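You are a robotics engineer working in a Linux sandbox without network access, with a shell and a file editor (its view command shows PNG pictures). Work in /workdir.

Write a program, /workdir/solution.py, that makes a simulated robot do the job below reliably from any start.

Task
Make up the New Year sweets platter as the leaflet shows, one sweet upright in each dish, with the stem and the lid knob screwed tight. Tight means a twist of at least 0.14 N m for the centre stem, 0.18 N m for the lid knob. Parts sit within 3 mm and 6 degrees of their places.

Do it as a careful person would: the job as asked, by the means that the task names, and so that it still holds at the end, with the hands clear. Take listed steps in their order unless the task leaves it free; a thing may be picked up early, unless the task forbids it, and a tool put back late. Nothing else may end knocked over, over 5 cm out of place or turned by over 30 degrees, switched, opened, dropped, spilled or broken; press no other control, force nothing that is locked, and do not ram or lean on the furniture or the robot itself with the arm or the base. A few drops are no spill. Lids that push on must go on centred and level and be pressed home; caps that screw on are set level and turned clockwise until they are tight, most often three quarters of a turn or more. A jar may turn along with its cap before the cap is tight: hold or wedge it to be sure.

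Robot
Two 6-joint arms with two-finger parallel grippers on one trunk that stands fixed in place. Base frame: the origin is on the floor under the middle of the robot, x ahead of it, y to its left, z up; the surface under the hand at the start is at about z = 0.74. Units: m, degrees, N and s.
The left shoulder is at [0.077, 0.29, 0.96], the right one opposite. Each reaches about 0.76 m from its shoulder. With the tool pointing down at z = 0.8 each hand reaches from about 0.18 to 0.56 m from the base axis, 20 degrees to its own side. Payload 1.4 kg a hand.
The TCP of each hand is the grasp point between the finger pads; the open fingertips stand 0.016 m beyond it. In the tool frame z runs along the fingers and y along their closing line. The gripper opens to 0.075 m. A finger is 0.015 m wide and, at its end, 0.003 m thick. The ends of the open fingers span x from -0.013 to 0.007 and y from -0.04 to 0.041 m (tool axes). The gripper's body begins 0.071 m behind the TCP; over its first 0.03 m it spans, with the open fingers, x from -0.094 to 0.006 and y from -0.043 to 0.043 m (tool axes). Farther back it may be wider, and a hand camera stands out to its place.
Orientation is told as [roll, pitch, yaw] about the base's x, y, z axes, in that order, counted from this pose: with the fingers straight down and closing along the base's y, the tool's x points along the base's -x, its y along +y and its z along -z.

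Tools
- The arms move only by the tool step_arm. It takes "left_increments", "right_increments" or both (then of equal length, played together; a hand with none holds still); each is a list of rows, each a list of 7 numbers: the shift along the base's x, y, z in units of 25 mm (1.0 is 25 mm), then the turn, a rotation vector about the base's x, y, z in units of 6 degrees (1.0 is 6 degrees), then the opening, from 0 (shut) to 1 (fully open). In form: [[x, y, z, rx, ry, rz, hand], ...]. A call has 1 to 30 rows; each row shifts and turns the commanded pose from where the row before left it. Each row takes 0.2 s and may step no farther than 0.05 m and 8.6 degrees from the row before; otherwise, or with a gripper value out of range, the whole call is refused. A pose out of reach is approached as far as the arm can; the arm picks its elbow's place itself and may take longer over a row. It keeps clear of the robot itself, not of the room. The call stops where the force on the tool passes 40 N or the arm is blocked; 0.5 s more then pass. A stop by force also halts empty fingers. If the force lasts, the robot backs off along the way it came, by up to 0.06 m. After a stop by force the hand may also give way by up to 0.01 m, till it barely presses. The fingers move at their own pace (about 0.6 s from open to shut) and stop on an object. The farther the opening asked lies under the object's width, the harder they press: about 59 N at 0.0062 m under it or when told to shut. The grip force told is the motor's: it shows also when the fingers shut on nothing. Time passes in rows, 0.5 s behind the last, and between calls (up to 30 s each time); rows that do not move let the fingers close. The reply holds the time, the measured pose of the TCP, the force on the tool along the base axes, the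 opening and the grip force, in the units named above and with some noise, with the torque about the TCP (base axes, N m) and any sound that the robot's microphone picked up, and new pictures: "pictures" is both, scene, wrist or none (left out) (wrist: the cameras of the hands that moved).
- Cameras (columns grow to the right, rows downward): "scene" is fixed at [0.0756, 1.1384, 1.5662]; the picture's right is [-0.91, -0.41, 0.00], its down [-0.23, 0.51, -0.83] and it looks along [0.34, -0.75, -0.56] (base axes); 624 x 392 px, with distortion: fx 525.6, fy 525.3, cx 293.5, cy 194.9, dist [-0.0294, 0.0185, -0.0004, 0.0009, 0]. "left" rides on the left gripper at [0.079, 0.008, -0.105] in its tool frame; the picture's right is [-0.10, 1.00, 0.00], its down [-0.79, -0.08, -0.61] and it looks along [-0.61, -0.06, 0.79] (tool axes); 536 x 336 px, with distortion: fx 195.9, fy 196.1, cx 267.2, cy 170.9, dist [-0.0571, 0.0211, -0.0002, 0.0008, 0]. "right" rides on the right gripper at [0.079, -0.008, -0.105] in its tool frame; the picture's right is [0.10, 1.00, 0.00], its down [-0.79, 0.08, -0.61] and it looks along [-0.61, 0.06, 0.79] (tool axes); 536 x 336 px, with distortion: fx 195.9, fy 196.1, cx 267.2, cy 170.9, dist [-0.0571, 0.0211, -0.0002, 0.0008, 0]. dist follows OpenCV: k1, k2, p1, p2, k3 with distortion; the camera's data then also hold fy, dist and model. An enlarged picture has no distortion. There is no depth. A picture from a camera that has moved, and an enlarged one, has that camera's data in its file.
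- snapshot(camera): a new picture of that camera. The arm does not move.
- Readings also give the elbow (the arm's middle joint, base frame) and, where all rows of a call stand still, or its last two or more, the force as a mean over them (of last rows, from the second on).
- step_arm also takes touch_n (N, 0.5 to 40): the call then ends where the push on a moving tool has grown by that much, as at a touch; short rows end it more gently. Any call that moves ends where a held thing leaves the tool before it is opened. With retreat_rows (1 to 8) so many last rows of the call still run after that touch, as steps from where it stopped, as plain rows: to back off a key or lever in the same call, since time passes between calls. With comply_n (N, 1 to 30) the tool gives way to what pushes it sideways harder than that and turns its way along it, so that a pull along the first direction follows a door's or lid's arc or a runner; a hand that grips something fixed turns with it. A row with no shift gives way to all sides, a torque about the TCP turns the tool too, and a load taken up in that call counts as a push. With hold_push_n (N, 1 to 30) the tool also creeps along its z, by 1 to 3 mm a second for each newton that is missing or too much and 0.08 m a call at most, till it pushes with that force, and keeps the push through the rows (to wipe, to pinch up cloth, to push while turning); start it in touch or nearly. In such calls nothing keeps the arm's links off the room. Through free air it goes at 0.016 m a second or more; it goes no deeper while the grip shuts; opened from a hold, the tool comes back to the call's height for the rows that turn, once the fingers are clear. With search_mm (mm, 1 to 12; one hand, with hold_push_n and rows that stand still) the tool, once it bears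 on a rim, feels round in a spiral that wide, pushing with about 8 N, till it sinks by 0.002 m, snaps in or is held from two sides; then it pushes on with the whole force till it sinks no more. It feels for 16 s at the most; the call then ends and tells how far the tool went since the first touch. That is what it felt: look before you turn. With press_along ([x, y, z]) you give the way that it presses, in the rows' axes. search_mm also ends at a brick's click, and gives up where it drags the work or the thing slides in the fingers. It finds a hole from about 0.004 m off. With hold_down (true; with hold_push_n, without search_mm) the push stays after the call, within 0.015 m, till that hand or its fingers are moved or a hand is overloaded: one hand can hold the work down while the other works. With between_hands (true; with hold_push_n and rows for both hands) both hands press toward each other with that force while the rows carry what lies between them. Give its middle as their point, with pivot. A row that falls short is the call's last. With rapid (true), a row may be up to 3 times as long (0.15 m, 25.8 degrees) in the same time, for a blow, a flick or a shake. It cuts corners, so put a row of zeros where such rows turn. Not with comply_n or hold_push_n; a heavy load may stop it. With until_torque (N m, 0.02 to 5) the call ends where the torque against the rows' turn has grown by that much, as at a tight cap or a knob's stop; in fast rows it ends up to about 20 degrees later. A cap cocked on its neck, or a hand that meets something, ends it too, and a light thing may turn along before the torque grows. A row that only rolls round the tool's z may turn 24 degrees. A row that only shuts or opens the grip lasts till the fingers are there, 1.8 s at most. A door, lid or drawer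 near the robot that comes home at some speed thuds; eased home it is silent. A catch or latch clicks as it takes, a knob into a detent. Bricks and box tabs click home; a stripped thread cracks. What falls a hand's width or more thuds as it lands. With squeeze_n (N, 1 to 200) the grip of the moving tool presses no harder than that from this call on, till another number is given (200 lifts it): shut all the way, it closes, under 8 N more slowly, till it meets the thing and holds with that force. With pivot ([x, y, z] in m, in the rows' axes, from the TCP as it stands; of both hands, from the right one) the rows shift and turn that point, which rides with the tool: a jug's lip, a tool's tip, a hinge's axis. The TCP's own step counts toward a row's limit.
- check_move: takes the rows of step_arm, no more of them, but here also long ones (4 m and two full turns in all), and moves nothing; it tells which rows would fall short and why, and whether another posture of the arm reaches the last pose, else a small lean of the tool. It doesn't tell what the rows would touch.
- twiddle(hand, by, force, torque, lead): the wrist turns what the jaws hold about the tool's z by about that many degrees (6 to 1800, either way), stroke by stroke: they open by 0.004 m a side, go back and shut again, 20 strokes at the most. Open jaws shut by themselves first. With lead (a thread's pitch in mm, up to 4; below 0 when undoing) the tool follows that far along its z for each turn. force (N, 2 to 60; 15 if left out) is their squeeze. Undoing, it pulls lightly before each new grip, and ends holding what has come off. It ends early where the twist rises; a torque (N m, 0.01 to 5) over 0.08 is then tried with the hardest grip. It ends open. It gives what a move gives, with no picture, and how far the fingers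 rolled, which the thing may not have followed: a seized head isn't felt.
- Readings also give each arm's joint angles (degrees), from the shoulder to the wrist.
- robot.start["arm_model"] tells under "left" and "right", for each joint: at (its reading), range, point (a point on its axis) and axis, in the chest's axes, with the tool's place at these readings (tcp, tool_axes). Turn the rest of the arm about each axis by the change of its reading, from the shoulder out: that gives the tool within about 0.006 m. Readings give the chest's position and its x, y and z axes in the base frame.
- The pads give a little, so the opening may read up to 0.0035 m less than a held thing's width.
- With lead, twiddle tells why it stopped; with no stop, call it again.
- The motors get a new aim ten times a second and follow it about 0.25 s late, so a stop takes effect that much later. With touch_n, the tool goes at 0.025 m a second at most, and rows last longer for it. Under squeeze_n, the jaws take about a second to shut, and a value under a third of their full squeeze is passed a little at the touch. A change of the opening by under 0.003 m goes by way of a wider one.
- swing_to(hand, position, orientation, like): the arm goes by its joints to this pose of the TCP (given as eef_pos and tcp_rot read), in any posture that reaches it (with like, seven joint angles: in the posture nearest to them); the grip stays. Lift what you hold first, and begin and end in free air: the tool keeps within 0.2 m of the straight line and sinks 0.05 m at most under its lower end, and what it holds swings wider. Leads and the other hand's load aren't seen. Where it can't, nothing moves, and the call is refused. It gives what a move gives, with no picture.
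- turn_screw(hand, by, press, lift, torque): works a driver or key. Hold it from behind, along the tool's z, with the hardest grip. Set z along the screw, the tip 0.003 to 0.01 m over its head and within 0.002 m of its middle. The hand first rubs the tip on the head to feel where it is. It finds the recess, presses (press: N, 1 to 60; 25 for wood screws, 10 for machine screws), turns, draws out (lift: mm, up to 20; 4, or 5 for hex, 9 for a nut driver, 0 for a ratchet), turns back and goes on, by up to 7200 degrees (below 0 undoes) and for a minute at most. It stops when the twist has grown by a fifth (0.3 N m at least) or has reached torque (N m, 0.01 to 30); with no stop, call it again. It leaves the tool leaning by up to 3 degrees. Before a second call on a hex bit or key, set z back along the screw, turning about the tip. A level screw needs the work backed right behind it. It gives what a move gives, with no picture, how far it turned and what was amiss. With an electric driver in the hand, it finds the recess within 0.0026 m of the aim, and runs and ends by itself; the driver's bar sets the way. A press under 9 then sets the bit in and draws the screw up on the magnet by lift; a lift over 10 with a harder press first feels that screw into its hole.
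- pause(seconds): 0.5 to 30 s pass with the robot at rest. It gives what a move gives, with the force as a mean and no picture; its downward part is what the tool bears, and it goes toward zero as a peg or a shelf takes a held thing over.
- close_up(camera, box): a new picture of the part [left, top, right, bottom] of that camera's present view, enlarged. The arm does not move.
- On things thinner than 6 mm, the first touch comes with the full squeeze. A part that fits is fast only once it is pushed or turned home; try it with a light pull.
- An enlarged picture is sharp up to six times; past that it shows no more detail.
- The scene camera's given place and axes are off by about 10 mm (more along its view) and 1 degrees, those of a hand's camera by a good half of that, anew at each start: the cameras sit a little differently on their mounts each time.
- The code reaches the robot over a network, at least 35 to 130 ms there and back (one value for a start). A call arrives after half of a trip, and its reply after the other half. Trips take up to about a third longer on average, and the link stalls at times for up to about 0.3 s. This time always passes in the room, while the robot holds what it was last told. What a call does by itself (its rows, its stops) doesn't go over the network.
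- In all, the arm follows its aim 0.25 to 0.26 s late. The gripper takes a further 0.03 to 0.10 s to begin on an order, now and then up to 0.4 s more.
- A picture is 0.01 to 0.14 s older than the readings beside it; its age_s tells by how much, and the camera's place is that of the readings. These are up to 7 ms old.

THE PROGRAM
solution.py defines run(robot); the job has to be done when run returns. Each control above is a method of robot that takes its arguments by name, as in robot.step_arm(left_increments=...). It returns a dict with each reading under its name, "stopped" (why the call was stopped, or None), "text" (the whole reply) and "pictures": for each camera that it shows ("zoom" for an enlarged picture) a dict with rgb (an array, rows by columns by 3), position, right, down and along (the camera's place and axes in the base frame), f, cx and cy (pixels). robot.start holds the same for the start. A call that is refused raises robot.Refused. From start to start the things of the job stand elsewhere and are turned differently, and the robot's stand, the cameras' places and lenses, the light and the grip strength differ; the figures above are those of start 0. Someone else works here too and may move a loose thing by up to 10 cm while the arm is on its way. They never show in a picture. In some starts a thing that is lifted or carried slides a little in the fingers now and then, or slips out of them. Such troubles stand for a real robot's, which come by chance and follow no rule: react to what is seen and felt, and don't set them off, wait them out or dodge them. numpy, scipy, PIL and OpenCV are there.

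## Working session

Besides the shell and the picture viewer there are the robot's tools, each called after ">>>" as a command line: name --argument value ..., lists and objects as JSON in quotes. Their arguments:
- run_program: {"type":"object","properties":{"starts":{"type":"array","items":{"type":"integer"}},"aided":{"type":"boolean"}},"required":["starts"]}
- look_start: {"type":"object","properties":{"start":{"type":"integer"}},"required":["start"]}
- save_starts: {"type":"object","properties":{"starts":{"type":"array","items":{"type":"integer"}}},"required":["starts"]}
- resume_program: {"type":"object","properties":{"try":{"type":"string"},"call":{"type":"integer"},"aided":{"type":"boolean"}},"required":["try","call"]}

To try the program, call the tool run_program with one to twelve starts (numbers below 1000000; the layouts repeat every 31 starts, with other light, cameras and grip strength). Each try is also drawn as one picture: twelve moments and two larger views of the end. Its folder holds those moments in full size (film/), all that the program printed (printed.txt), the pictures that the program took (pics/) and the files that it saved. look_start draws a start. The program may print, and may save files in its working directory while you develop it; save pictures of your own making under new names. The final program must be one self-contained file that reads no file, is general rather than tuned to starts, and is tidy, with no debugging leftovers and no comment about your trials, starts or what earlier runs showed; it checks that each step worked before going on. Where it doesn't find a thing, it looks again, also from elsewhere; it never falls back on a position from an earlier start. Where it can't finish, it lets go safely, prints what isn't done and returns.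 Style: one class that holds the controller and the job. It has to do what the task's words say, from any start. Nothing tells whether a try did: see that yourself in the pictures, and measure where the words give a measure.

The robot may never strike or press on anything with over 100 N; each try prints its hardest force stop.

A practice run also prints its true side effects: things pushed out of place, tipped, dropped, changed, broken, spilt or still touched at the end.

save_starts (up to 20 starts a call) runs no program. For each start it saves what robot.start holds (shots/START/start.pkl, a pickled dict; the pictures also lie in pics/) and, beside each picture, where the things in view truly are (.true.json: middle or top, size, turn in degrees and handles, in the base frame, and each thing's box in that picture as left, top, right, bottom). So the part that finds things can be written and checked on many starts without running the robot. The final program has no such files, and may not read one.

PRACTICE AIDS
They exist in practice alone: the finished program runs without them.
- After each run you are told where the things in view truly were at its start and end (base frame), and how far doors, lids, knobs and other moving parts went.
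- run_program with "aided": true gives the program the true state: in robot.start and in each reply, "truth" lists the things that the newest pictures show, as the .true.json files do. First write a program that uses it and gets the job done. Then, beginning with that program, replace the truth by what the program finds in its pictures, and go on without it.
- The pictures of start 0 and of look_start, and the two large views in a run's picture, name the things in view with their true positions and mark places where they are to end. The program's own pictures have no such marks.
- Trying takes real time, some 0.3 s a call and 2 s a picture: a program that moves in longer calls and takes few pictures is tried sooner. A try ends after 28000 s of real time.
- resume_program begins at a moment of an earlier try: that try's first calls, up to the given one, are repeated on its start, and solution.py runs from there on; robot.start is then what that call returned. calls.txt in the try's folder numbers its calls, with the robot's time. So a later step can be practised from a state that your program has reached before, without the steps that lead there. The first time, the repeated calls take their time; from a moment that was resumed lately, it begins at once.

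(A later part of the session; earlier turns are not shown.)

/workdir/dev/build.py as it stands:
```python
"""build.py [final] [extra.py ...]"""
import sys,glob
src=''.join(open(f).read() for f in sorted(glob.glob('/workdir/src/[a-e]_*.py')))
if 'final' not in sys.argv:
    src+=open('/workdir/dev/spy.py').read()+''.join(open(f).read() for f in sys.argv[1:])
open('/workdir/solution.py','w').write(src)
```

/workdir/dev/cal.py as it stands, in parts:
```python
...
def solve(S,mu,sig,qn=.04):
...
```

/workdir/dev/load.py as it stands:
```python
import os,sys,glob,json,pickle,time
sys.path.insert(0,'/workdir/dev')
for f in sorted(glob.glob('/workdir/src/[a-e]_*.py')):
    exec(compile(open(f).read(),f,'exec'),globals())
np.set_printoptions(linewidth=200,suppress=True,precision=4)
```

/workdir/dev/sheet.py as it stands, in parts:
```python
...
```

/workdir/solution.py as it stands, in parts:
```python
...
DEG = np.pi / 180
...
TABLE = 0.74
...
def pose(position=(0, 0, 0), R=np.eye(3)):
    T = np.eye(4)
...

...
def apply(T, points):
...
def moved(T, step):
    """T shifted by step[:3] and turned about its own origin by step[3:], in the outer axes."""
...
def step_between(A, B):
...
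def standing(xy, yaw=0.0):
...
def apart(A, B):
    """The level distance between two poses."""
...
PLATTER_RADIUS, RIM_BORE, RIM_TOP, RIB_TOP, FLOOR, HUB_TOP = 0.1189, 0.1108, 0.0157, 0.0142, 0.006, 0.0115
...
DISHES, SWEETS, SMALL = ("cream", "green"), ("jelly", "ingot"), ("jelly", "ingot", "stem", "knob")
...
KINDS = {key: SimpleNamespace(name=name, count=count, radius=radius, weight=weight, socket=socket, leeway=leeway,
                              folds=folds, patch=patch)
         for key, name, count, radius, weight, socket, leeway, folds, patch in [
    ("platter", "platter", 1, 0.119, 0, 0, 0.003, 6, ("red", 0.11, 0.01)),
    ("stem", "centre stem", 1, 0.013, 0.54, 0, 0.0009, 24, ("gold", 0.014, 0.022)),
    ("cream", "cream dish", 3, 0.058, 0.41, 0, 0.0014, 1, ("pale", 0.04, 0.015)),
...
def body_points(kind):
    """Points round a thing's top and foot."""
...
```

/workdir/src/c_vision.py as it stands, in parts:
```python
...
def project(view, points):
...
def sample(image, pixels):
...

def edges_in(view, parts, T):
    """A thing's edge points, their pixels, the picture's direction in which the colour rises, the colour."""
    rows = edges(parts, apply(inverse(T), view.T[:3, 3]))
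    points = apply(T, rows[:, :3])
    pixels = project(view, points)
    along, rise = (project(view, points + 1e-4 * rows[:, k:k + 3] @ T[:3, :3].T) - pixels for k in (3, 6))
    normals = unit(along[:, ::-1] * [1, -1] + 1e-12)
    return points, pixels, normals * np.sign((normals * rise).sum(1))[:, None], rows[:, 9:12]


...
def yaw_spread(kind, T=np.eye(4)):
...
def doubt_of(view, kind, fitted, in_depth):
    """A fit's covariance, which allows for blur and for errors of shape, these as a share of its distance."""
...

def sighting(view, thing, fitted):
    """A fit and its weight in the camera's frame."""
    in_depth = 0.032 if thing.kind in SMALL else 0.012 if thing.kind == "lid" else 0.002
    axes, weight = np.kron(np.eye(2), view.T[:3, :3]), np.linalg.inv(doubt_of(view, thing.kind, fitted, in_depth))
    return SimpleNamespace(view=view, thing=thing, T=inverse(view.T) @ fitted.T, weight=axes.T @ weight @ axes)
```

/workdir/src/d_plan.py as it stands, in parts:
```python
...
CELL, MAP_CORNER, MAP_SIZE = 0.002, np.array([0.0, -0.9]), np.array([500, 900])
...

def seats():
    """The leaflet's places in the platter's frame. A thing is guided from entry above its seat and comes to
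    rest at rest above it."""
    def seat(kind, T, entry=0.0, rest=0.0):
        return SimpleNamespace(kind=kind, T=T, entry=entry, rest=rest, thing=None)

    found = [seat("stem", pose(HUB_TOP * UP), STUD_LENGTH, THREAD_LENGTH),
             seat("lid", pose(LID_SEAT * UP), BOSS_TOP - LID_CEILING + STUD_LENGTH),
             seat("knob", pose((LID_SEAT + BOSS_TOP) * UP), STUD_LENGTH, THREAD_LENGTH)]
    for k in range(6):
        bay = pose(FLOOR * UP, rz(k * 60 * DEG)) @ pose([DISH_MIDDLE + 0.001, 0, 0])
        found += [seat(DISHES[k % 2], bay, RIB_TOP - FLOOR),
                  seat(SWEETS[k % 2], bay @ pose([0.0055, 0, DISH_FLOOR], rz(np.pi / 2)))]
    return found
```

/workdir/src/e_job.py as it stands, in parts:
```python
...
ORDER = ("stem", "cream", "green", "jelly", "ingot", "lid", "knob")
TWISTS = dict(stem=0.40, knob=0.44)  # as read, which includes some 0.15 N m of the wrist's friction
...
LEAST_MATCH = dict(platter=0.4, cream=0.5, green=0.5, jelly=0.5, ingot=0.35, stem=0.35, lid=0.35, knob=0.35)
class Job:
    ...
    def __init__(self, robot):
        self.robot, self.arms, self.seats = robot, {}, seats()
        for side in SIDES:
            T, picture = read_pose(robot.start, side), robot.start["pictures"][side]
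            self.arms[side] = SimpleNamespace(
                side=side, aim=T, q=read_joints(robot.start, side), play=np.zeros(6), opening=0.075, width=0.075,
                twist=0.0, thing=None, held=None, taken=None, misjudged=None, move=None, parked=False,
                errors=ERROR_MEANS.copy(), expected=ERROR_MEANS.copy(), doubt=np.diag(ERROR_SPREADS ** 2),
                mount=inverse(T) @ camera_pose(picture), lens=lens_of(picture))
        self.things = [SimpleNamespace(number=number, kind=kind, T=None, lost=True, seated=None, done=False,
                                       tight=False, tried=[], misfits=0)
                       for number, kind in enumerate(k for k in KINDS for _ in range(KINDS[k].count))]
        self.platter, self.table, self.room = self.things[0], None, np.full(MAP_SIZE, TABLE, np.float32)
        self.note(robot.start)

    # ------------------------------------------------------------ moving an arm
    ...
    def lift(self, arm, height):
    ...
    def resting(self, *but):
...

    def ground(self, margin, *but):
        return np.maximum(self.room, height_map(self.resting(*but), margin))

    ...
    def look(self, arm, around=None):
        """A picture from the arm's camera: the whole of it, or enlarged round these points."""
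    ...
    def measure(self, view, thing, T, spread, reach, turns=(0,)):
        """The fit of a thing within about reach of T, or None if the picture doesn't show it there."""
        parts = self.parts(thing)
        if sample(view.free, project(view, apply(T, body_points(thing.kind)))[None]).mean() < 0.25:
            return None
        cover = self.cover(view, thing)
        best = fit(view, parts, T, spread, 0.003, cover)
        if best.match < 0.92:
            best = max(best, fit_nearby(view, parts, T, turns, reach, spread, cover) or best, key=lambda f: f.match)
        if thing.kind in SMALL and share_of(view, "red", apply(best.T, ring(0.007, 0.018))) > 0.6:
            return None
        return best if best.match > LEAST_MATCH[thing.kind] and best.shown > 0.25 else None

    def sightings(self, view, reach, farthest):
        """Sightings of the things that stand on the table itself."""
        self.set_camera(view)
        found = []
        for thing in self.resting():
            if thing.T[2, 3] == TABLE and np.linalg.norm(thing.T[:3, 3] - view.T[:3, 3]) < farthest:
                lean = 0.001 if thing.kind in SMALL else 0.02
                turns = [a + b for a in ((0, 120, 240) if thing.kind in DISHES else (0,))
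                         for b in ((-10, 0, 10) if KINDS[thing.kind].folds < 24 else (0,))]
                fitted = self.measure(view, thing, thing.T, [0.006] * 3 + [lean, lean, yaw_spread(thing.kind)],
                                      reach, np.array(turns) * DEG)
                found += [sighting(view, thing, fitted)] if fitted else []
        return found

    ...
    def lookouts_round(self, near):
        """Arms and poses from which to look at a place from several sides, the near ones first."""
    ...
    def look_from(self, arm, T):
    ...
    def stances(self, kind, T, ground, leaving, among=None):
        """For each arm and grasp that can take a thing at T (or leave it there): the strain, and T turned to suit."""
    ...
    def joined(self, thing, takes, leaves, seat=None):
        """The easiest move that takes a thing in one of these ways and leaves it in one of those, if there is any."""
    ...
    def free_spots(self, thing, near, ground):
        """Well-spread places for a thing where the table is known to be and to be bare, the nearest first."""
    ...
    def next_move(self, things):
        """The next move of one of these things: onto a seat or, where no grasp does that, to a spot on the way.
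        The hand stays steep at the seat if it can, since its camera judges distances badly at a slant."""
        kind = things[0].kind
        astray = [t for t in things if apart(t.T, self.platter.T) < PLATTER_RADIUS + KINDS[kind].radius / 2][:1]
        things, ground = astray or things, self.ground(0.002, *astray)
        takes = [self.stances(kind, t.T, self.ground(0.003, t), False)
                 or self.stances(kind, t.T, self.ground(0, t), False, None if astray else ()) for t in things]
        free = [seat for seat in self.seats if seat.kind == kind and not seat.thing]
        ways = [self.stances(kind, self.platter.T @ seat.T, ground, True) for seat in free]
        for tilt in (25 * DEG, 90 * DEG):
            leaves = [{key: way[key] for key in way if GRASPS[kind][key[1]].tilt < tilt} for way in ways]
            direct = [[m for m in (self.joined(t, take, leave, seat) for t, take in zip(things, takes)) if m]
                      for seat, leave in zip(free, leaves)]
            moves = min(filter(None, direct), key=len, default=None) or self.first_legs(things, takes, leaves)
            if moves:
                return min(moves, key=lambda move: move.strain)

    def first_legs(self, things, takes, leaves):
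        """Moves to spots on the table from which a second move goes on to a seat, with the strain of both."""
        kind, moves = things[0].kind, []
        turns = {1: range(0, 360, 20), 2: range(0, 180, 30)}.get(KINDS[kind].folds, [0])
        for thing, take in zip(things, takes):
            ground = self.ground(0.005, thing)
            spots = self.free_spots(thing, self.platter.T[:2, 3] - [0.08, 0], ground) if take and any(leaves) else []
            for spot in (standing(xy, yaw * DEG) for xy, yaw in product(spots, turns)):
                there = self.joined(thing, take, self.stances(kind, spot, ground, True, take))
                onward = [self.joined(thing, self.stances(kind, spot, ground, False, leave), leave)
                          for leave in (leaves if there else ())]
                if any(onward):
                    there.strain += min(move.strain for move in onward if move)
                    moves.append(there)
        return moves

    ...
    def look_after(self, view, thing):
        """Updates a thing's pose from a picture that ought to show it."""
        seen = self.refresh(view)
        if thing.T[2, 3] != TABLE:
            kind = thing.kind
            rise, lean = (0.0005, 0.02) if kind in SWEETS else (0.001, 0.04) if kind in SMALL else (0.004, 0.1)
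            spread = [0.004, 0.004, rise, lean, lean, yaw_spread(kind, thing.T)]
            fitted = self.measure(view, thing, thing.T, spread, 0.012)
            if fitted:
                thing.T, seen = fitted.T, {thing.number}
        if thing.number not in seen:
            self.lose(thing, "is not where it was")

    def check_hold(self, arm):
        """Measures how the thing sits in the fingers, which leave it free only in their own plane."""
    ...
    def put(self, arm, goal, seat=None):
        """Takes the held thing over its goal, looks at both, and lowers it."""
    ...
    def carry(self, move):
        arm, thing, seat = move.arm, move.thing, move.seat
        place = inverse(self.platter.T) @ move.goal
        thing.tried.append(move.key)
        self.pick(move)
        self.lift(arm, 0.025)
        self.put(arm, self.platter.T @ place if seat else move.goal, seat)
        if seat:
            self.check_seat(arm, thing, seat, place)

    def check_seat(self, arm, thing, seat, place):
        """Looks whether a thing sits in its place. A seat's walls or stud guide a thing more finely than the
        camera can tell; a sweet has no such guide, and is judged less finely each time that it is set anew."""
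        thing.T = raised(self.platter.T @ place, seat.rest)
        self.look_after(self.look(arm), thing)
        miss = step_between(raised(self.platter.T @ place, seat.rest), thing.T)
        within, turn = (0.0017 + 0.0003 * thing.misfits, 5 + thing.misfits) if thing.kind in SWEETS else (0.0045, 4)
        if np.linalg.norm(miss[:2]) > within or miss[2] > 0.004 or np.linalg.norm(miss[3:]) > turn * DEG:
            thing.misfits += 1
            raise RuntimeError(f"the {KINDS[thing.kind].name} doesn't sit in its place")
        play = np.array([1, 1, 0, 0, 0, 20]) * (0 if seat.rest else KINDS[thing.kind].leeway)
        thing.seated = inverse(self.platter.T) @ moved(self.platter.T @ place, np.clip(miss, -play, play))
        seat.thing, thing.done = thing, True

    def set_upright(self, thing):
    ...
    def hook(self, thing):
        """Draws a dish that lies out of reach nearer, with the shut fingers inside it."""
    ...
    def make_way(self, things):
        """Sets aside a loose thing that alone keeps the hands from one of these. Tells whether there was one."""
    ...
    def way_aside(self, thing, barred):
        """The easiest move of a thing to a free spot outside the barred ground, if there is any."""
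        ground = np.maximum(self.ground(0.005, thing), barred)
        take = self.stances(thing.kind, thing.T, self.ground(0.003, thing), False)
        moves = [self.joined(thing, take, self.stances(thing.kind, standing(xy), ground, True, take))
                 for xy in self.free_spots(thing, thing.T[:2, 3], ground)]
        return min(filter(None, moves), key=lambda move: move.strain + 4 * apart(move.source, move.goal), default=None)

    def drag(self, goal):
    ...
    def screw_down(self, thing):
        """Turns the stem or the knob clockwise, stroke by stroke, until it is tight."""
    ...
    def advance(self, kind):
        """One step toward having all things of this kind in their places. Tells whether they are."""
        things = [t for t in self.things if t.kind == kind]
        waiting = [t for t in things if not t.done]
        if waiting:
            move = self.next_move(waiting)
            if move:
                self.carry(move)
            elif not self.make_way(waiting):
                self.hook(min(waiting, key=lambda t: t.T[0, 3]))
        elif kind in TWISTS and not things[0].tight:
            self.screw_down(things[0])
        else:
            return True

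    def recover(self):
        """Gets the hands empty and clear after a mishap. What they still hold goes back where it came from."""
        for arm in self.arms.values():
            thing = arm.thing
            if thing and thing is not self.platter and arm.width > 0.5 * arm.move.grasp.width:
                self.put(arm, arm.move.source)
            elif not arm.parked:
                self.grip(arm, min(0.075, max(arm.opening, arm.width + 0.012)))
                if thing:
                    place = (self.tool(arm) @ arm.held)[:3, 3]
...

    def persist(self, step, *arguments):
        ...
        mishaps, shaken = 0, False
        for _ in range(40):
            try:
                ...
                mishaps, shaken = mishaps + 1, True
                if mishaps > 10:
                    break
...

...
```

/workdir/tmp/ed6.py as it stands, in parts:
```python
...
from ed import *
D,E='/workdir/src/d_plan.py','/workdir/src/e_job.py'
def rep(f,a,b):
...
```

```bash
cd /workdir && python3 dev/sheet.py 026_start25 830 1330 2
```

```text
18
```

View /workdir/tmp/s.png

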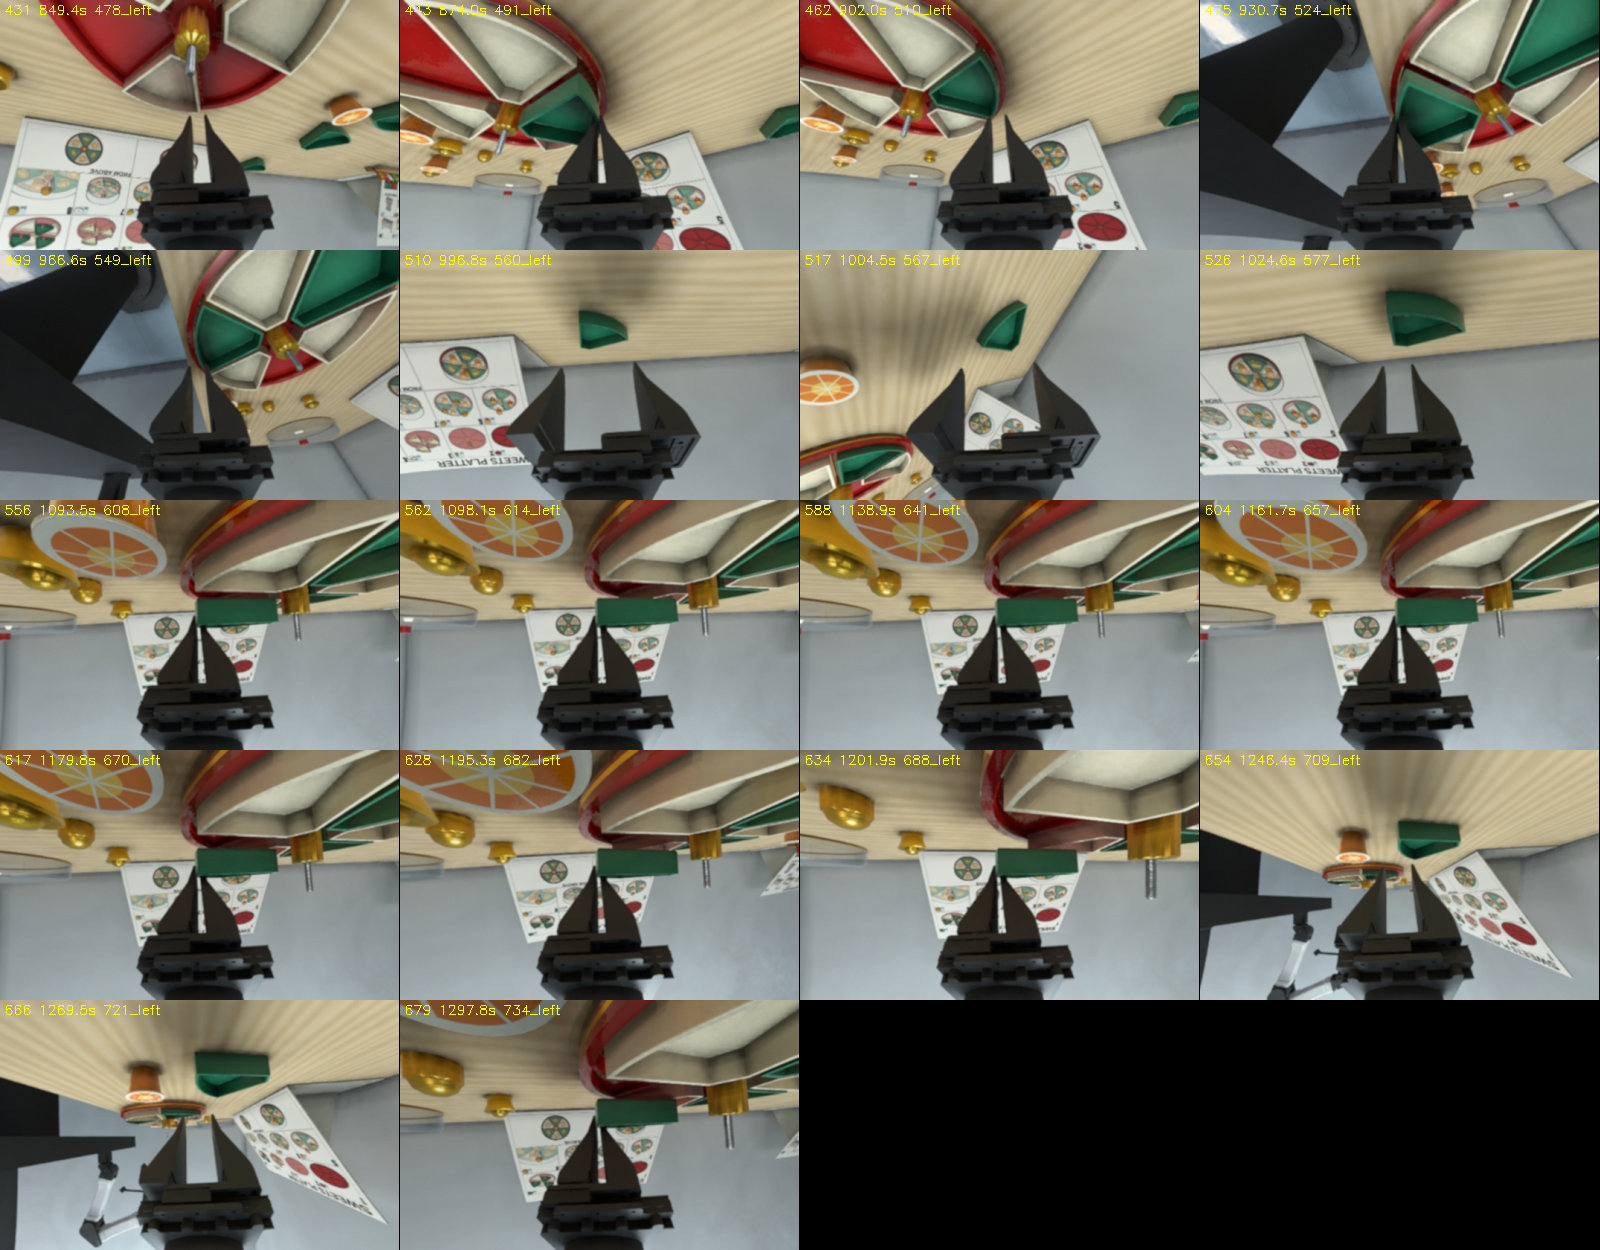

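```bash
cd /workdir && grep -h -E "carry .* seat strain .* tilt (30|38|45|50)" runs/02[245]_start*/out.txt | cut -c1-160; echo; grep -c " seat strain" runs/02[245]_start*/out.txt | awk -F: '{s+=$2}END{print s}'; python3 dev/sheet.py 026_start25 1290 1560 1; cat dev/mock.py
```

```text
 519  957.3  carry left green#6 [614.4 416.2 0.0 y-74] to [448.0 -37.2 6.0 y-62] seat strain 1.02 tilt 38 at [ 36. -31.]
 595 1134.0  carry left green#6 [525.0 220.0 0.0 y-60] to [498.1 -31.8 6.0 y-65] seat strain 1.16 tilt 45 lean 0>0 at [ 36. -31.]
 535 1013.9  carry left green#7 [570.0 250.0 0.0 y-160] to [470.1 -21.8 6.0 y-63] seat strain 1.13 tilt 38 lean 0>0 at [ 36. -31.]
 541 1020.0  carry left green#6 [701.9 369.6 0.0 y-90] to [481.0 -39.0 6.0 y-64] seat strain 1.15 tilt 45 lean 0>0 at [ 36. -31.]
 463  889.5  carry left green#7 [480.0 280.0 0.0 y-60] to [468.6 -36.8 6.0 y-67] seat strain 1.03 tilt 38 lean 0>0 at [ 36. -31.]

568
21
"""Planner-level mock: ideal arms, true perception."""
import sys;sys.path.insert(0,'/workdir/dev')
from load import *
import load
from scipy.spatial.transform import Rotation as Rot
exec(open('/workdir/dev/spy.py').read(),vars(load));from load import *
def layout(st):
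    tr=json.load(open(glob.glob(f'/workdir/shots/{st}/pics/*scene.true.json')[0]))['things']
    for f in glob.glob(f'/workdir/shots/{st}/pics/*t.true.json')+glob.glob(f'/workdir/shots/{st+31}/pics/*.true.json'):
        tr+=[t for t in json.load(open(f))['things'] if not any(u['name']==t['name'] and np.allclose(u['centre'],t['centre'],atol=.01) for u in tr)]
    return [(KIND[t['name']][0],standing(t['centre'][:2],(t['yaw']+KIND[t['name']][1])*DEG)) for t in tr if t['name'] in KIND]
class Robot:
    class Refused(Exception): pass
    def __init__(s,st):
        s.start=pickle.load(open(f'/workdir/shots/{st}/start.pkl','rb'));s.T={h:read_pose(s.start,h) for h in SIDES};s.w={h:.075 for h in SIDES};s.t=0;s.turn=0;s.q={h:joints_at(h,s.T[h]) for h in SIDES}
    def reply(s,stop=None):
        r=dict(s.start,time=round(s.t,1),stopped=stop,text='')
        for h in SIDES:
            q=s.q[h];T=forward(h,q)
            r[h+'_eef_pos']=T[:3,3].round(4);r[h+'_tcp_rot']=Rot.from_matrix(T[:3,:3]@DOWN).as_euler('xyz',degrees=True).round(1);r[h+'_joint angles']=np.insert(q/DEG,2,0).round(1);r[h+'_grip_width']=s.w[h];r[h+'_ft_torque']=[0,0,.5]
        return r
    def step_arm(s,**k):
        stop=None
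        for h in SIDES:
            assert len(k.get(h+'_increments',[0]))in range(1,31)
            for row in k.get(h+'_increments',[]):
                assert np.linalg.norm(row[:3])<=2 and np.linalg.norm(row[3:6])<=8.6/6 and 0<=row[6]<=1,row
                s.T[h]=on_grid(moved(s.T[h],np.r_[np.array(row[:3])*.025,np.array(row[3:6])*6*DEG]));s.t+=.2
                a=DEV.job.arms[h];c=joints_at(h,s.T[h]);c=c+SAG-pushing(h,c,UP*(KINDS[a.thing.kind].weight if a.thing else 0));l=friction_lag(h,c);s.q[h]=np.clip(s.q[h],c-l,c+l)
                s.w[h]=row[6]*.075 or (SCREW_GRASPS[s.screw].width if s.screw else a.move.grasp.width if a.move else 0)
        if 'until_torque' in k:
            s.turn+=1;stop='torque' if s.turn>3 else None
        json.dumps(k);s.t+=.6;return s.reply(stop)
    screw=None
    def swing_to(s,hand,position,orientation,like):
        s.T[hand]=pose(position,Rot.from_euler('xyz',orientation,degrees=True).as_matrix()@DOWN);s.t+=.9;return s.reply()
LEAF={0:-.015,3:-.01,12:-.015,17:.015,11:.015}
def main(st,verbose):
    L=layout(st);r=Robot(st);DEV.spy=Spy(r);DEV.out=sys.stdout if verbose else open(f'/workdir/tmp/mock{st}.txt','w');ev=[]
    class J(Job):
        def look(s,arm,around=None): return SimpleNamespace(arm=arm,tool=s.tool(arm))
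        def check_fingers(s,arm): pass
        def leaflet_in(s,views): return standing(s.platter.T[:2,3]+[.155,LEAF.get(st,0)])
        def refresh(s,view,reach=0): return {t.number for t in s.things}
        def measure(s,view,thing,T,*a): return SimpleNamespace(T=T)
        def check_hold(s,arm): pass
        def find(s,thing): thing.lost=False
        def regain_platter(s,view): s.platter.lost=False
        def make_out(s,views):
            for k,T in L:
                t=next(t for t in s.things if t.kind==k and t.lost);t.T,t.lost=T,False
            for t in s.things:
                if t.lost: ev.append('MISSING '+t.kind)
            s.things=[t for t in s.things if not t.lost]
        def advance(s,kind): return True if not any(t.kind==kind for t in s.things) else Job.advance(s,kind)
        def carry(s,m): ev.append(f'{m.thing.kind[:2]}{m.arm.side[0].upper()}{"" if m.seat else "*"}{m.strain:.1f}');Job.carry(s,m)
        def hook(s,t): ev.append('HOOK');Job.hook(s,t)
        def drag(s,g): ev.append(f'drag{s.platter.T[:2,3].round(2)}{g[:2,3].round(2)}');Job.drag(s,g)
        def screw_down(s,t): r.screw=t.kind;r.turn=0;Job.screw_down(s,t);r.screw=None
    DEV.max_time=1e9;DEV.mishaps=0
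    t0=time.time();DEV.job=J(DEV.spy);DEV.job.work();print(st,' '.join(ev),'| calls',DEV.spy.n,'sim',round(r.t),'cpu',round(time.time()-t0),flush=True)
if __name__=='__main__':
    for st in [a for a in sys.argv[1:] if a!='v']: main(int(st),'v' in sys.argv)
```

View /workdir/tmp/s.png

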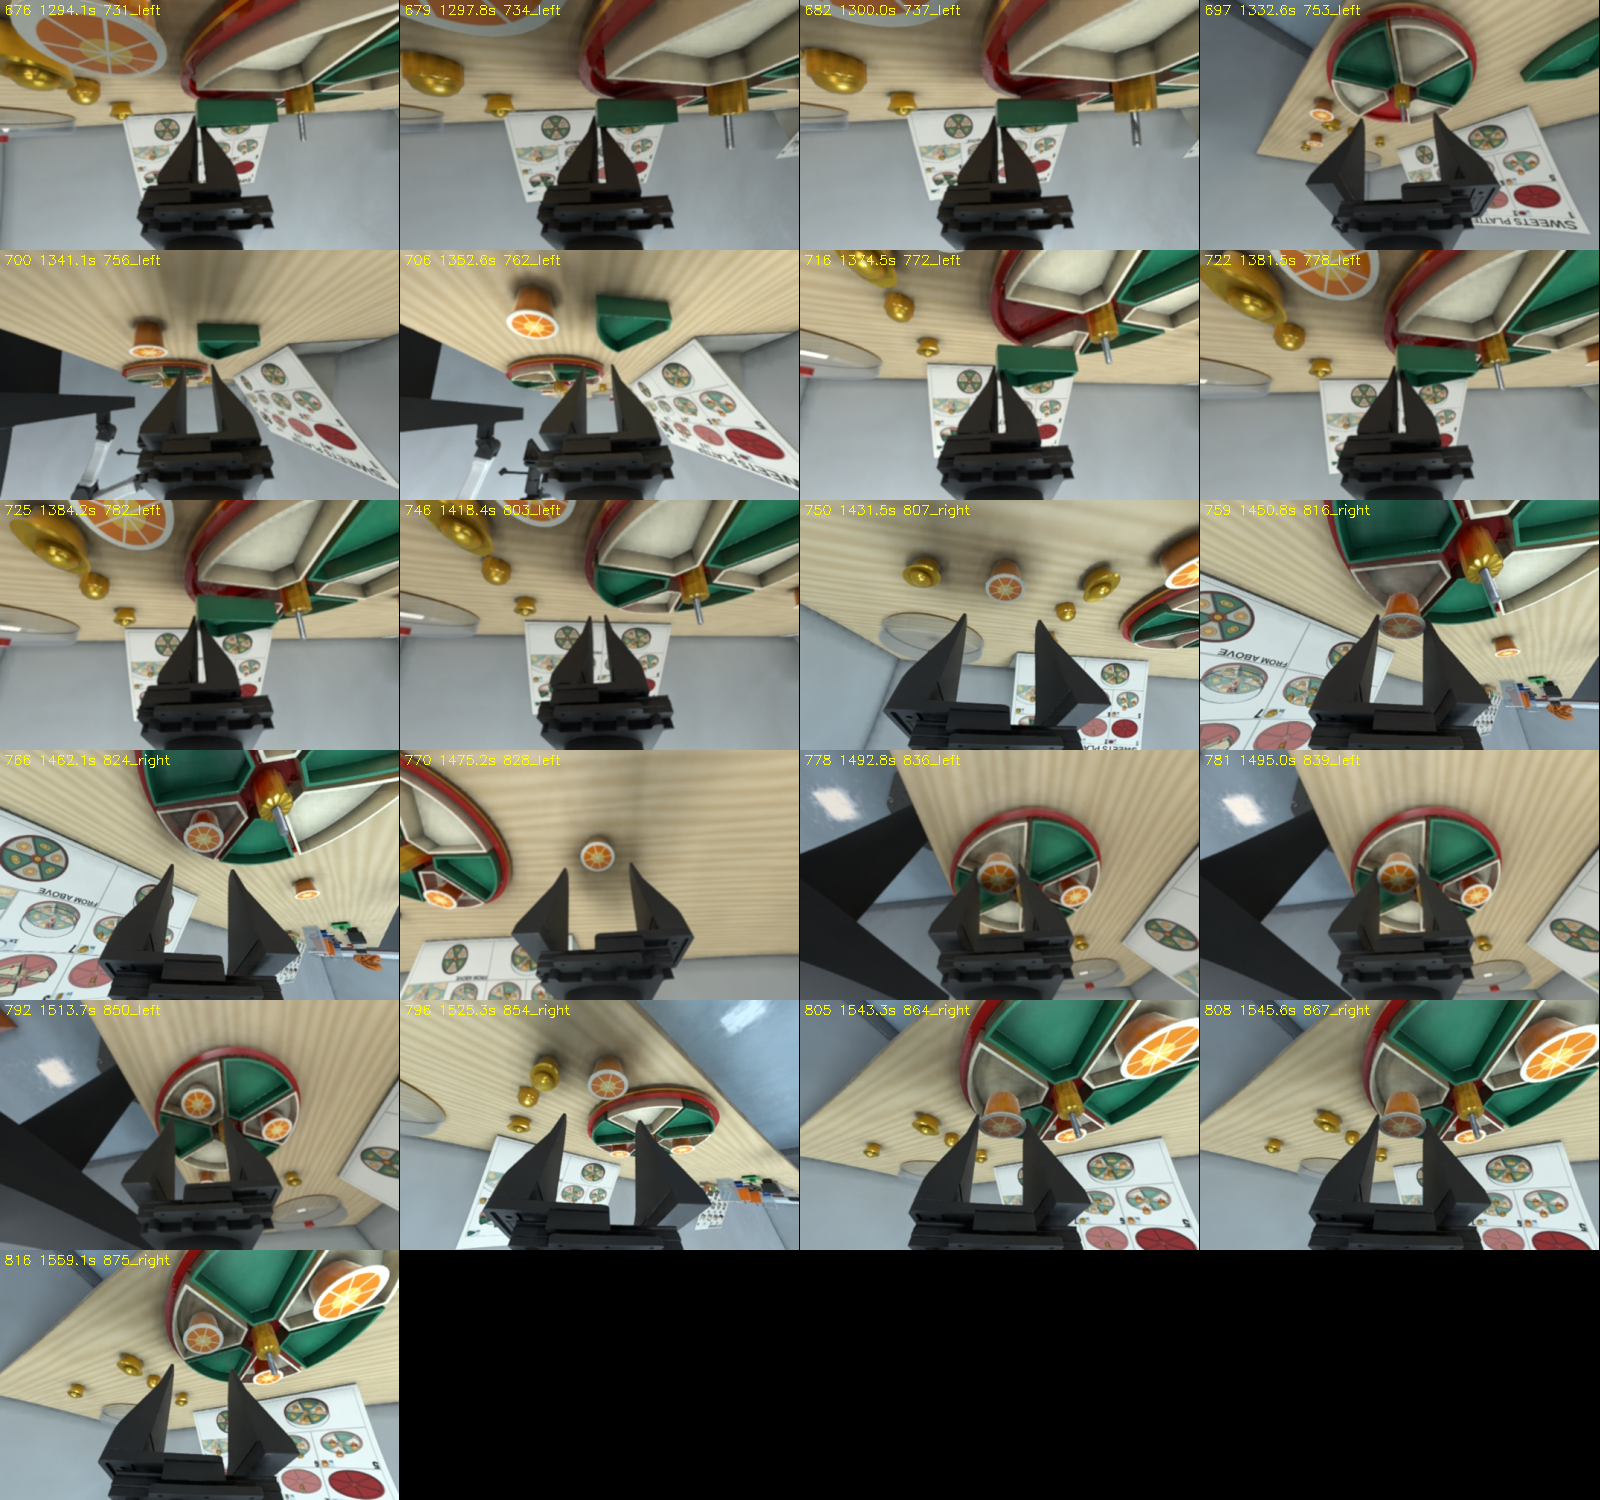

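```bash
cd /workdir && cat > tmp/m5.py <<'EOF'
exec(open('/workdir/tmp/m2.py').read().split("if __name__")[0])
for r in rows:
    if r.kind=='ingot' and r.ang<33: print(r.run,r.n,r.holding,'ang %.0f'%r.ang,r.match,r.shown,getattr(r,'e',None))
for kind in ('cream','green','jelly','ingot'):
    m=np.array([r.match for r in rows if r.kind==kind and r.match and r.shown>.7 and r.ang<50]);print(kind,len(m),np.percentile(m,[0,1,5,50]).round(2))
EOF
python3 tmp/m5.py; cp -r src old/src10_final1; grep -n "def step_between" -A6 src/a_geometry.py; grep -n "def moved" -A4 src/a_geometry.py;  grep -n "def apart" -A3 src/a_geometry.py
```

```text
025_start101 714 False ang 18 1.0 0.45 [ 0.8739 -0.4652]
025_start102 708 False ang 12 0.9375 0.8 [0.1914 0.82  ]
025_start103 762 False ang 18 1.0 0.5666666666666667 [ 0.4233 -0.7309]
025_start104 845 False ang 23 0.7166666666666667 1.0 [0.1242 0.2968]
025_start105 709 False ang 16 None None None
025_start108 730 False ang 28 0.9807692307692307 0.896551724137931 [0.3886 0.2229]
025_start109 744 False ang 28 1.0 1.0 [0.9456 0.5118]
025_start109 844 False ang 19 0.9428571428571428 0.5833333333333334 [ 0.2099 -0.4707]
025_start110 826 False ang 18 0.75 0.4666666666666667 [1.3717 0.6772]
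025_start93 850 False ang 15 None None None
025_start94 790 False ang 13 0.65 1.0 [-0.1504 -0.915 ]
025_start96 653 False ang 30 1.0 0.9482758620689655 [0.7216 0.5917]
025_start96 680 False ang 18 0.875 0.5333333333333333 [ 1.0055 -0.4164]
cream 293 [0.8  0.83 0.92 1.  ]
green 206 [0.77 0.81 0.9  0.99]
jelly 216 [0.85 0.91 0.94 1.  ]
ingot 100 [0.65 0.72 0.88 1.  ]
54:def step_between(A, B):
55-    return np.r_[B[:3, 3] - A[:3, 3], turn_of(B[:3, :3] @ A[:3, :3].T)]
56-
57-
58-def raised(T, height):
59-    return pose(T[:3, 3] + height * UP, T[:3, :3])
60-
49:def moved(T, step):
50-    """T shifted by step[:3] and turned about its own origin by step[3:], in the outer axes."""
51-    return pose(T[:3, 3] + step[:3], rotation(step[3:]) @ T[:3, :3])
52-
53-
74:def apart(A, B):
75-    """The level distance between two poses."""
76-    return np.linalg.norm(A[:2, 3] - B[:2, 3])
77-
```

>>> save_starts --starts '[20,21,22,23,24,25,26,27,28,29,30]'

```text
shots/20: start.pkl, pics/000_scene.true.json, pics/000_right.true.json, pics/000_left.true.json
shots/21: start.pkl, pics/000_scene.true.json, pics/000_right.true.json, pics/000_left.true.json
shots/22: start.pkl, pics/000_scene.true.json, pics/000_right.true.json, pics/000_left.true.json
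shots/23: start.pkl, pics/000_scene.true.json, pics/000_right.true.json, pics/000_left.true.json
shots/24: start.pkl, pics/000_scene.true.json, pics/000_right.true.json, pics/000_left.true.json
shots/25: start.pkl, pics/000_scene.true.json, pics/000_right.true.json, pics/000_left.true.json
shots/26: start.pkl, pics/000_scene.true.json, pics/000_right.true.json, pics/000_left.true.json
shots/27: start.pkl, pics/000_scene.true.json, pics/000_right.true.json, pics/000_left.true.json
shots/28: start.pkl, pics/000_scene.true.json, pics/000_right.true.json, pics/000_left.true.json
shots/29: start.pkl, pics/000_scene.true.json, pics/000_right.true.json, pics/000_left.true.json
shots/30: start.pkl, pics/000_scene.true.json, pics/000_right.true.json, pics/000_left.true.json
```

```bash
cd /workdir && cat > tmp/ed13.py <<'EOF'
def sub(f,a,b):
    s=open(f).read();assert s.count(a)==1,(s.count(a),a);open(f,'w').write(s.replace(a,b))
E='/workdir/src/e_job.py';V='/workdir/src/c_vision.py';P='/workdir/src/d_plan.py'
sub(V,'''def edges_in(view, parts, T):''','''def exposure(view, kind, T):
    """The share of a thing that lies in the picture and beside the hand."""
    return sample(view.free, project(view, apply(T, body_points(kind)))[None]).mean()


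def edges_in(view, parts, T):''')
sub(V,'''def sighting(view, thing, fitted):''','''def pooled(measures):
    """The small step that best suits several measures of it, each with its covariance."""
    weight, pull = np.diag(1 / np.square([0.02, 0.02, 0.003, 0.2, 0.2, 0.2])), np.zeros(6)
    for step, doubt in measures:
        weight, pull = weight + np.linalg.inv(doubt), pull + np.linalg.solve(doubt, step)
    return np.linalg.solve(weight, pull)


def sighting(view, thing, fitted):''')
sub(P,'''def seats():''','''def placings(kind, spots):
    """Poses on these spots, turned in as many ways as make a difference to a grasp."""
    turns = {1: range(0, 360, 20), 2: range(0, 180, 30)}.get(KINDS[kind].folds, [0])
    return [standing(xy, yaw * DEG) for xy, yaw in product(spots, turns)]


def sits(thing, miss, slack=0.0):
    """Whether a thing that is measured this far off its seat counts as in it. A seat's walls or stud guide a thing
    more finely than the camera can tell; a sweet has no such guide, and is judged less finely each time it is set."""
    within, turn = 0.0045, 4 * DEG
    if thing.kind in SWEETS:
        within, turn = 0.0018 + 0.0002 * thing.misfits + slack, (4.8 + 0.3 * thing.misfits) * DEG + 17 * slack
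    return np.linalg.norm(miss[:2]) < within and miss[2] < 0.004 and np.linalg.norm(miss[3:]) < turn


def seats():''')
sub(E,'''        self.platter, self.table, self.room = self.things[0], None, np.full(MAP_SIZE, TABLE, np.float32)
''','''        self.platter, self.table, self.room = self.things[0], None, np.full(MAP_SIZE, TABLE, np.float32)
        self.jostled = False
''')
sub(E,'''    def ground(self, margin, *but):''','''    def on_platter(self, kind, T):
        return apart(T, self.platter.T) < PLATTER_RADIUS + KINDS[kind].radius / 2

    def strays(self):
        """The things that lie on the platter without being in their places."""
        return [t for t in self.resting(self.platter) if not t.done and self.on_platter(t.kind, t.T)]

    def ground(self, margin, *but):''')
sub(E,'''        if sample(view.free, project(view, apply(T, body_points(thing.kind)))[None]).mean() < 0.25:
''','''        if exposure(view, thing.kind, T) < 0.25:
''')
sub(E,'''    def sightings(self, view, reach, farthest):''','''    def locate(self, view, thing):
        """The fit of a thing that rests on another, near its last pose."""
        kind = thing.kind
        rise, lean = (0.0005, 0.02) if kind in SWEETS else (0.001, 0.04) if kind in SMALL else (0.004, 0.1)
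        return self.measure(view, thing, thing.T, [0.004, 0.004, rise, lean, lean, yaw_spread(kind, thing.T)], 0.012)

    def sightings(self, view, reach, farthest):''')
sub(E,'''        if thing.T[2, 3] != TABLE:
            kind = thing.kind
            rise, lean = (0.0005, 0.02) if kind in SWEETS else (0.001, 0.04) if kind in SMALL else (0.004, 0.1)
            spread = [0.004, 0.004, rise, lean, lean, yaw_spread(kind, thing.T)]
            fitted = self.measure(view, thing, thing.T, spread, 0.012)
            if fitted:
                thing.T, seen = fitted.T, {thing.number}
        if thing.number not in seen:
''','''        fitted = self.locate(view, thing) if thing.T[2, 3] != TABLE else None
        if fitted:
            thing.T = fitted.T
        elif thing.number not in seen:
''')
sub(E,'''        astray = [t for t in things if apart(t.T, self.platter.T) < PLATTER_RADIUS + KINDS[kind].radius / 2][:1]
''','''        astray = [t for t in self.strays() if t.kind == kind][:1]
''')
sub(E,'''        for tilt in (25 * DEG, 90 * DEG):
''','''        for tilt in (25 * DEG, 32 * DEG, 40 * DEG, 90 * DEG):
''')
sub(E,'''        turns = {1: range(0, 360, 20), 2: range(0, 180, 30)}.get(KINDS[kind].folds, [0])
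        for thing, take''','''        for thing, take''')
sub(E,'''            for spot in (standing(xy, yaw * DEG) for xy, yaw in product(spots, turns)):
''','''            for spot in placings(kind, spots):
''')
sub(E,'''        self.lift(arm, 0.025)
        self.put(arm, self.platter.T @ place if seat else move.goal, seat)
        if seat:
            self.check_seat(arm, thing, seat, place)
''','''        self.jostled = bool(seat) and thing.kind in DISHES  # a dish that goes amiss can lift another out of its bay
        self.lift(arm, 0.025)
        self.put(arm, self.platter.T @ place if seat else move.goal, seat)
        if seat:
            self.check_seat(arm, thing, seat, place)
        self.jostled = False
''')
sub(E,'''        """Looks whether a thing sits in its place. A seat's walls or stud guide a thing more finely than the
        camera can tell; a sweet has no such guide, and is judged less finely each time that it is set anew."""
''','''        """Looks whether a thing that was just let go sits in its place."""
''')
sub(E,'''        within, turn = (0.0017 + 0.0003 * thing.misfits, 5 + thing.misfits) if thing.kind in SWEETS else (0.0045, 4)
        if np.linalg.norm(miss[:2]) > within or miss[2] > 0.004 or np.linalg.norm(miss[3:]) > turn * DEG:
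''','''        if not sits(thing, miss):
''')
sub(E,'''        seat.thing, thing.done = thing, True
''','''        seat.T, seat.thing, thing.done = place, thing, True

    def review(self, kind=None):
        """Looks the platter over from several sides, and takes back the dishes and sweets that are off their
        places. Those of this kind are judged most finely."""
        filled = [seat for seat in self.seats if seat.thing and seat.kind in DISHES + SWEETS
                  and all(apart(seat.thing.T, stray.T) > 0.05 for stray in self.strays())]
        measures, off = {}, []
        for arm, T in [*self.lookouts_round(self.platter.T)][-3:] if filled else ():
            self.look_from(arm, T)
            view = self.look(arm, apply(self.platter.T, body_points("platter")))
            self.look_after(view, self.platter)
            for k, seat in enumerate(filled):
                if exposure(view, seat.kind, seat.thing.T) > 0.7:
                    found, fitted = measures.setdefault(k, []), self.locate(view, seat.thing)
                    if fitted and fitted.match > LEAST_MATCH[seat.kind] + 0.2:
                        miss = step_between(self.platter.T @ seat.T, fitted.T)
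                        found.append((miss, doubt_of(view, seat.kind, fitted, 0.03)))
        for k, found in measures.items():
            seat, thing, miss = filled[k], filled[k].thing, pooled(found)
            if not found or not sits(thing, miss, 0.0003 if seat.kind == kind else 0.001):
                thing.T = moved(self.platter.T @ seat.T, miss * [1, 1, 0, 0, 0, 1])
                thing.lost, thing.misfits = not found or seat.kind in DISHES, thing.misfits + 1
                seat.thing, thing.seated, thing.done = None, None, False
                off.append(KINDS[seat.kind].name)
        self.jostled = False
        if off:
            raise RuntimeError(f"a {' and a '.join(off)} turned out not to be in place")
''')
sub(E,'''        moves = [self.joined(thing, take, self.stances(thing.kind, standing(xy), ground, True, take))
                 for xy in self.free_spots(thing, thing.T[:2, 3], ground)]
        return min(filter(None, moves), key=lambda move: move.strain + 4 * apart(move.source, move.goal), default=None)
''','''        moves = [self.joined(thing, take, self.stances(thing.kind, spot, ground, True, take))
                 for spot in placings(thing.kind, self.free_spots(thing, thing.T[:2, 3], ground))]
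        return min(filter(None, moves), key=lambda move: move.strain + 4 * apart(move.source, move.goal), default=None)

    def way_back(self, move):
        """Where to leave a held thing: where it came from or, if that is on the platter, on the bare table."""
        thing, ground = move.thing, self.ground(0.005)
        spots = self.free_spots(thing, move.source[:2, 3], ground) if self.on_platter(thing.kind, move.source) else []
        ways = [way for spot in placings(thing.kind, spots)
                for way in self.stances(thing.kind, spot, ground, True, [move.key]).values()]
        return min(ways, key=lambda way: way[0] + 4 * apart(way[1], move.source), default=(0, move.source))[1]
''')
sub(E,'''        """One step toward having all things of this kind in their places. Tells whether they are."""
        things = [t for t in self.things if t.kind == kind]
        waiting = [t for t in things if not t.done]
        if waiting:
            move = self.next_move(waiting)
            if move:
                self.carry(move)
            elif not self.make_way(waiting):
                self.hook(min(waiting, key=lambda t: t.T[0, 3]))
        elif kind in TWISTS and not things[0].tight:
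            self.screw_down(things[0])
        else:
            return True

    def recover(self):
        """Gets the hands empty and clear after a mishap. What they still hold goes back where it came from."""
''','''        """One step toward having all things up to this kind in their places. Tells whether they are."""
        due = [t for k in ORDER[:ORDER.index(kind) + 1] for t in self.things if t.kind == k]
        waiting = [t for t in due if not t.done]
        if self.jostled:
            self.review()
        elif waiting:
            self.forward([t for t in waiting if t.kind == waiting[0].kind])
        elif kind in TWISTS and not due[-1].tight:
            self.screw_down(due[-1])
        else:
            if kind in DISHES + SWEETS:
                self.review(kind)
            return True

    def forward(self, things):
        """Takes one of these like things toward its seat, after clearing away what is in the way."""
        clearing = (self.way_aside(stray, self.room) for stray in self.strays() if stray.kind != things[0].kind)
        move = next(filter(None, clearing), None) or self.next_move(things)
        if move:
            self.carry(move)
        elif not self.make_way(things):
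            self.hook(min(things, key=lambda t: t.T[0, 3]))

    def recover(self):
        """Gets the hands empty and clear after a mishap."""
''')
sub(E,"self.put(arm, arm.move.source)","self.put(arm, self.way_back(arm.move))")
sub(E,"for _ in range(40):","for _ in range(60):")
sub(E,"if mishaps > 10:","if mishaps > 14:")
s=open(E).read().replace('self.forward(','self.bring(').replace('def forward(self','def bring(self');open(E,'w').write(s)
EOF
python3 tmp/ed13.py && awk 'length>120{print FILENAME": "FNR}' src/*.py; python3 dev/build.py final && python3 -m pyflakes solution.py 2>/dev/null | head; cp old/final1/solution.py solution.py
python3 - <<'EOF'
s=open('/workdir/dev/mock.py').read()
if 'def review' not in s:
    s=s.replace("        def check_hold(s,arm): pass\n","        def check_hold(s,arm): pass\n        def review(s,kind=None):\n            L=[*s.lookouts_round(s.platter.T)];ev.append(f'rev{len(L)}');s.jostled=False\n            for a,T in L[-3:]: s.look_from(a,T)\n").replace("{m.strain:.1f}');","{m.strain:.1f}'+(f'/T{m.grasp.tilt/DEG:.0f}' if m.seat and m.grasp.tilt>25*DEG else ''));")
    open('/workdir/dev/mock.py','w').write(s)
EOF
export OMP_NUM_THREADS=1 OPENBLAS_NUM_THREADS=1; (python3 dev/mock.py 25 26 > tmp/ma.txt 2>&1 &); timeout 400 python3 dev/mock.py 16 29; cat tmp/ma.txt
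```

```text
The platter is made up.
16 stR*0.0 jeL*0.1 jeL*0.1 inR*0.1 drag[0.46 0.16][0.41 0.03] stR0.3 crL0.8 crL0.3 crL0.2 rev6 grL0.2 grL0.2 grL*2.5 grL1.4 rev6 jeL0.2 jeL0.1 jeR0.1 rev5 inL0.3 inR0.2 inR0.3 rev5 liR0.2 knR0.3 | calls 481 sim 1074 cpu 58
The platter is made up.
29 jeL*0.1 jeR*0.1 drag[0.56 0.06][0.43 0.04] stR0.2 crL0.5 crL0.5 crL*1.0 crL0.1 rev6 grL0.1 grL0.9 HOOK grL*3.5 grL2.3 rev6 jeL0.2 jeL0.3 jeR*0.4 jeR0.1 rev5 inR0.2 inR0.1 inR*0.5 inL0.2 rev6 liR1.5 knR0.3 | calls 497 sim 1092 cpu 54
The platter is made up.
25 jeL*0.1 jeR*0.1 inR*0.2 drag[ 0.55 -0.03][0.44 0.02] stR0.2 crL2.6 crL0.3 crL*1.0 crL0.2 rev6 grL0.2 grL0.3 HOOK grL*3.7 grL2.8/T30 rev6 jeL0.5 jeR0.6 jeR0.2 rev6 inR0.2 inR0.2 inR*1.0 inL0.5 rev6 liR*0.7 liR0.3 knR0.2 | calls 516 sim 1147 cpu 60
```

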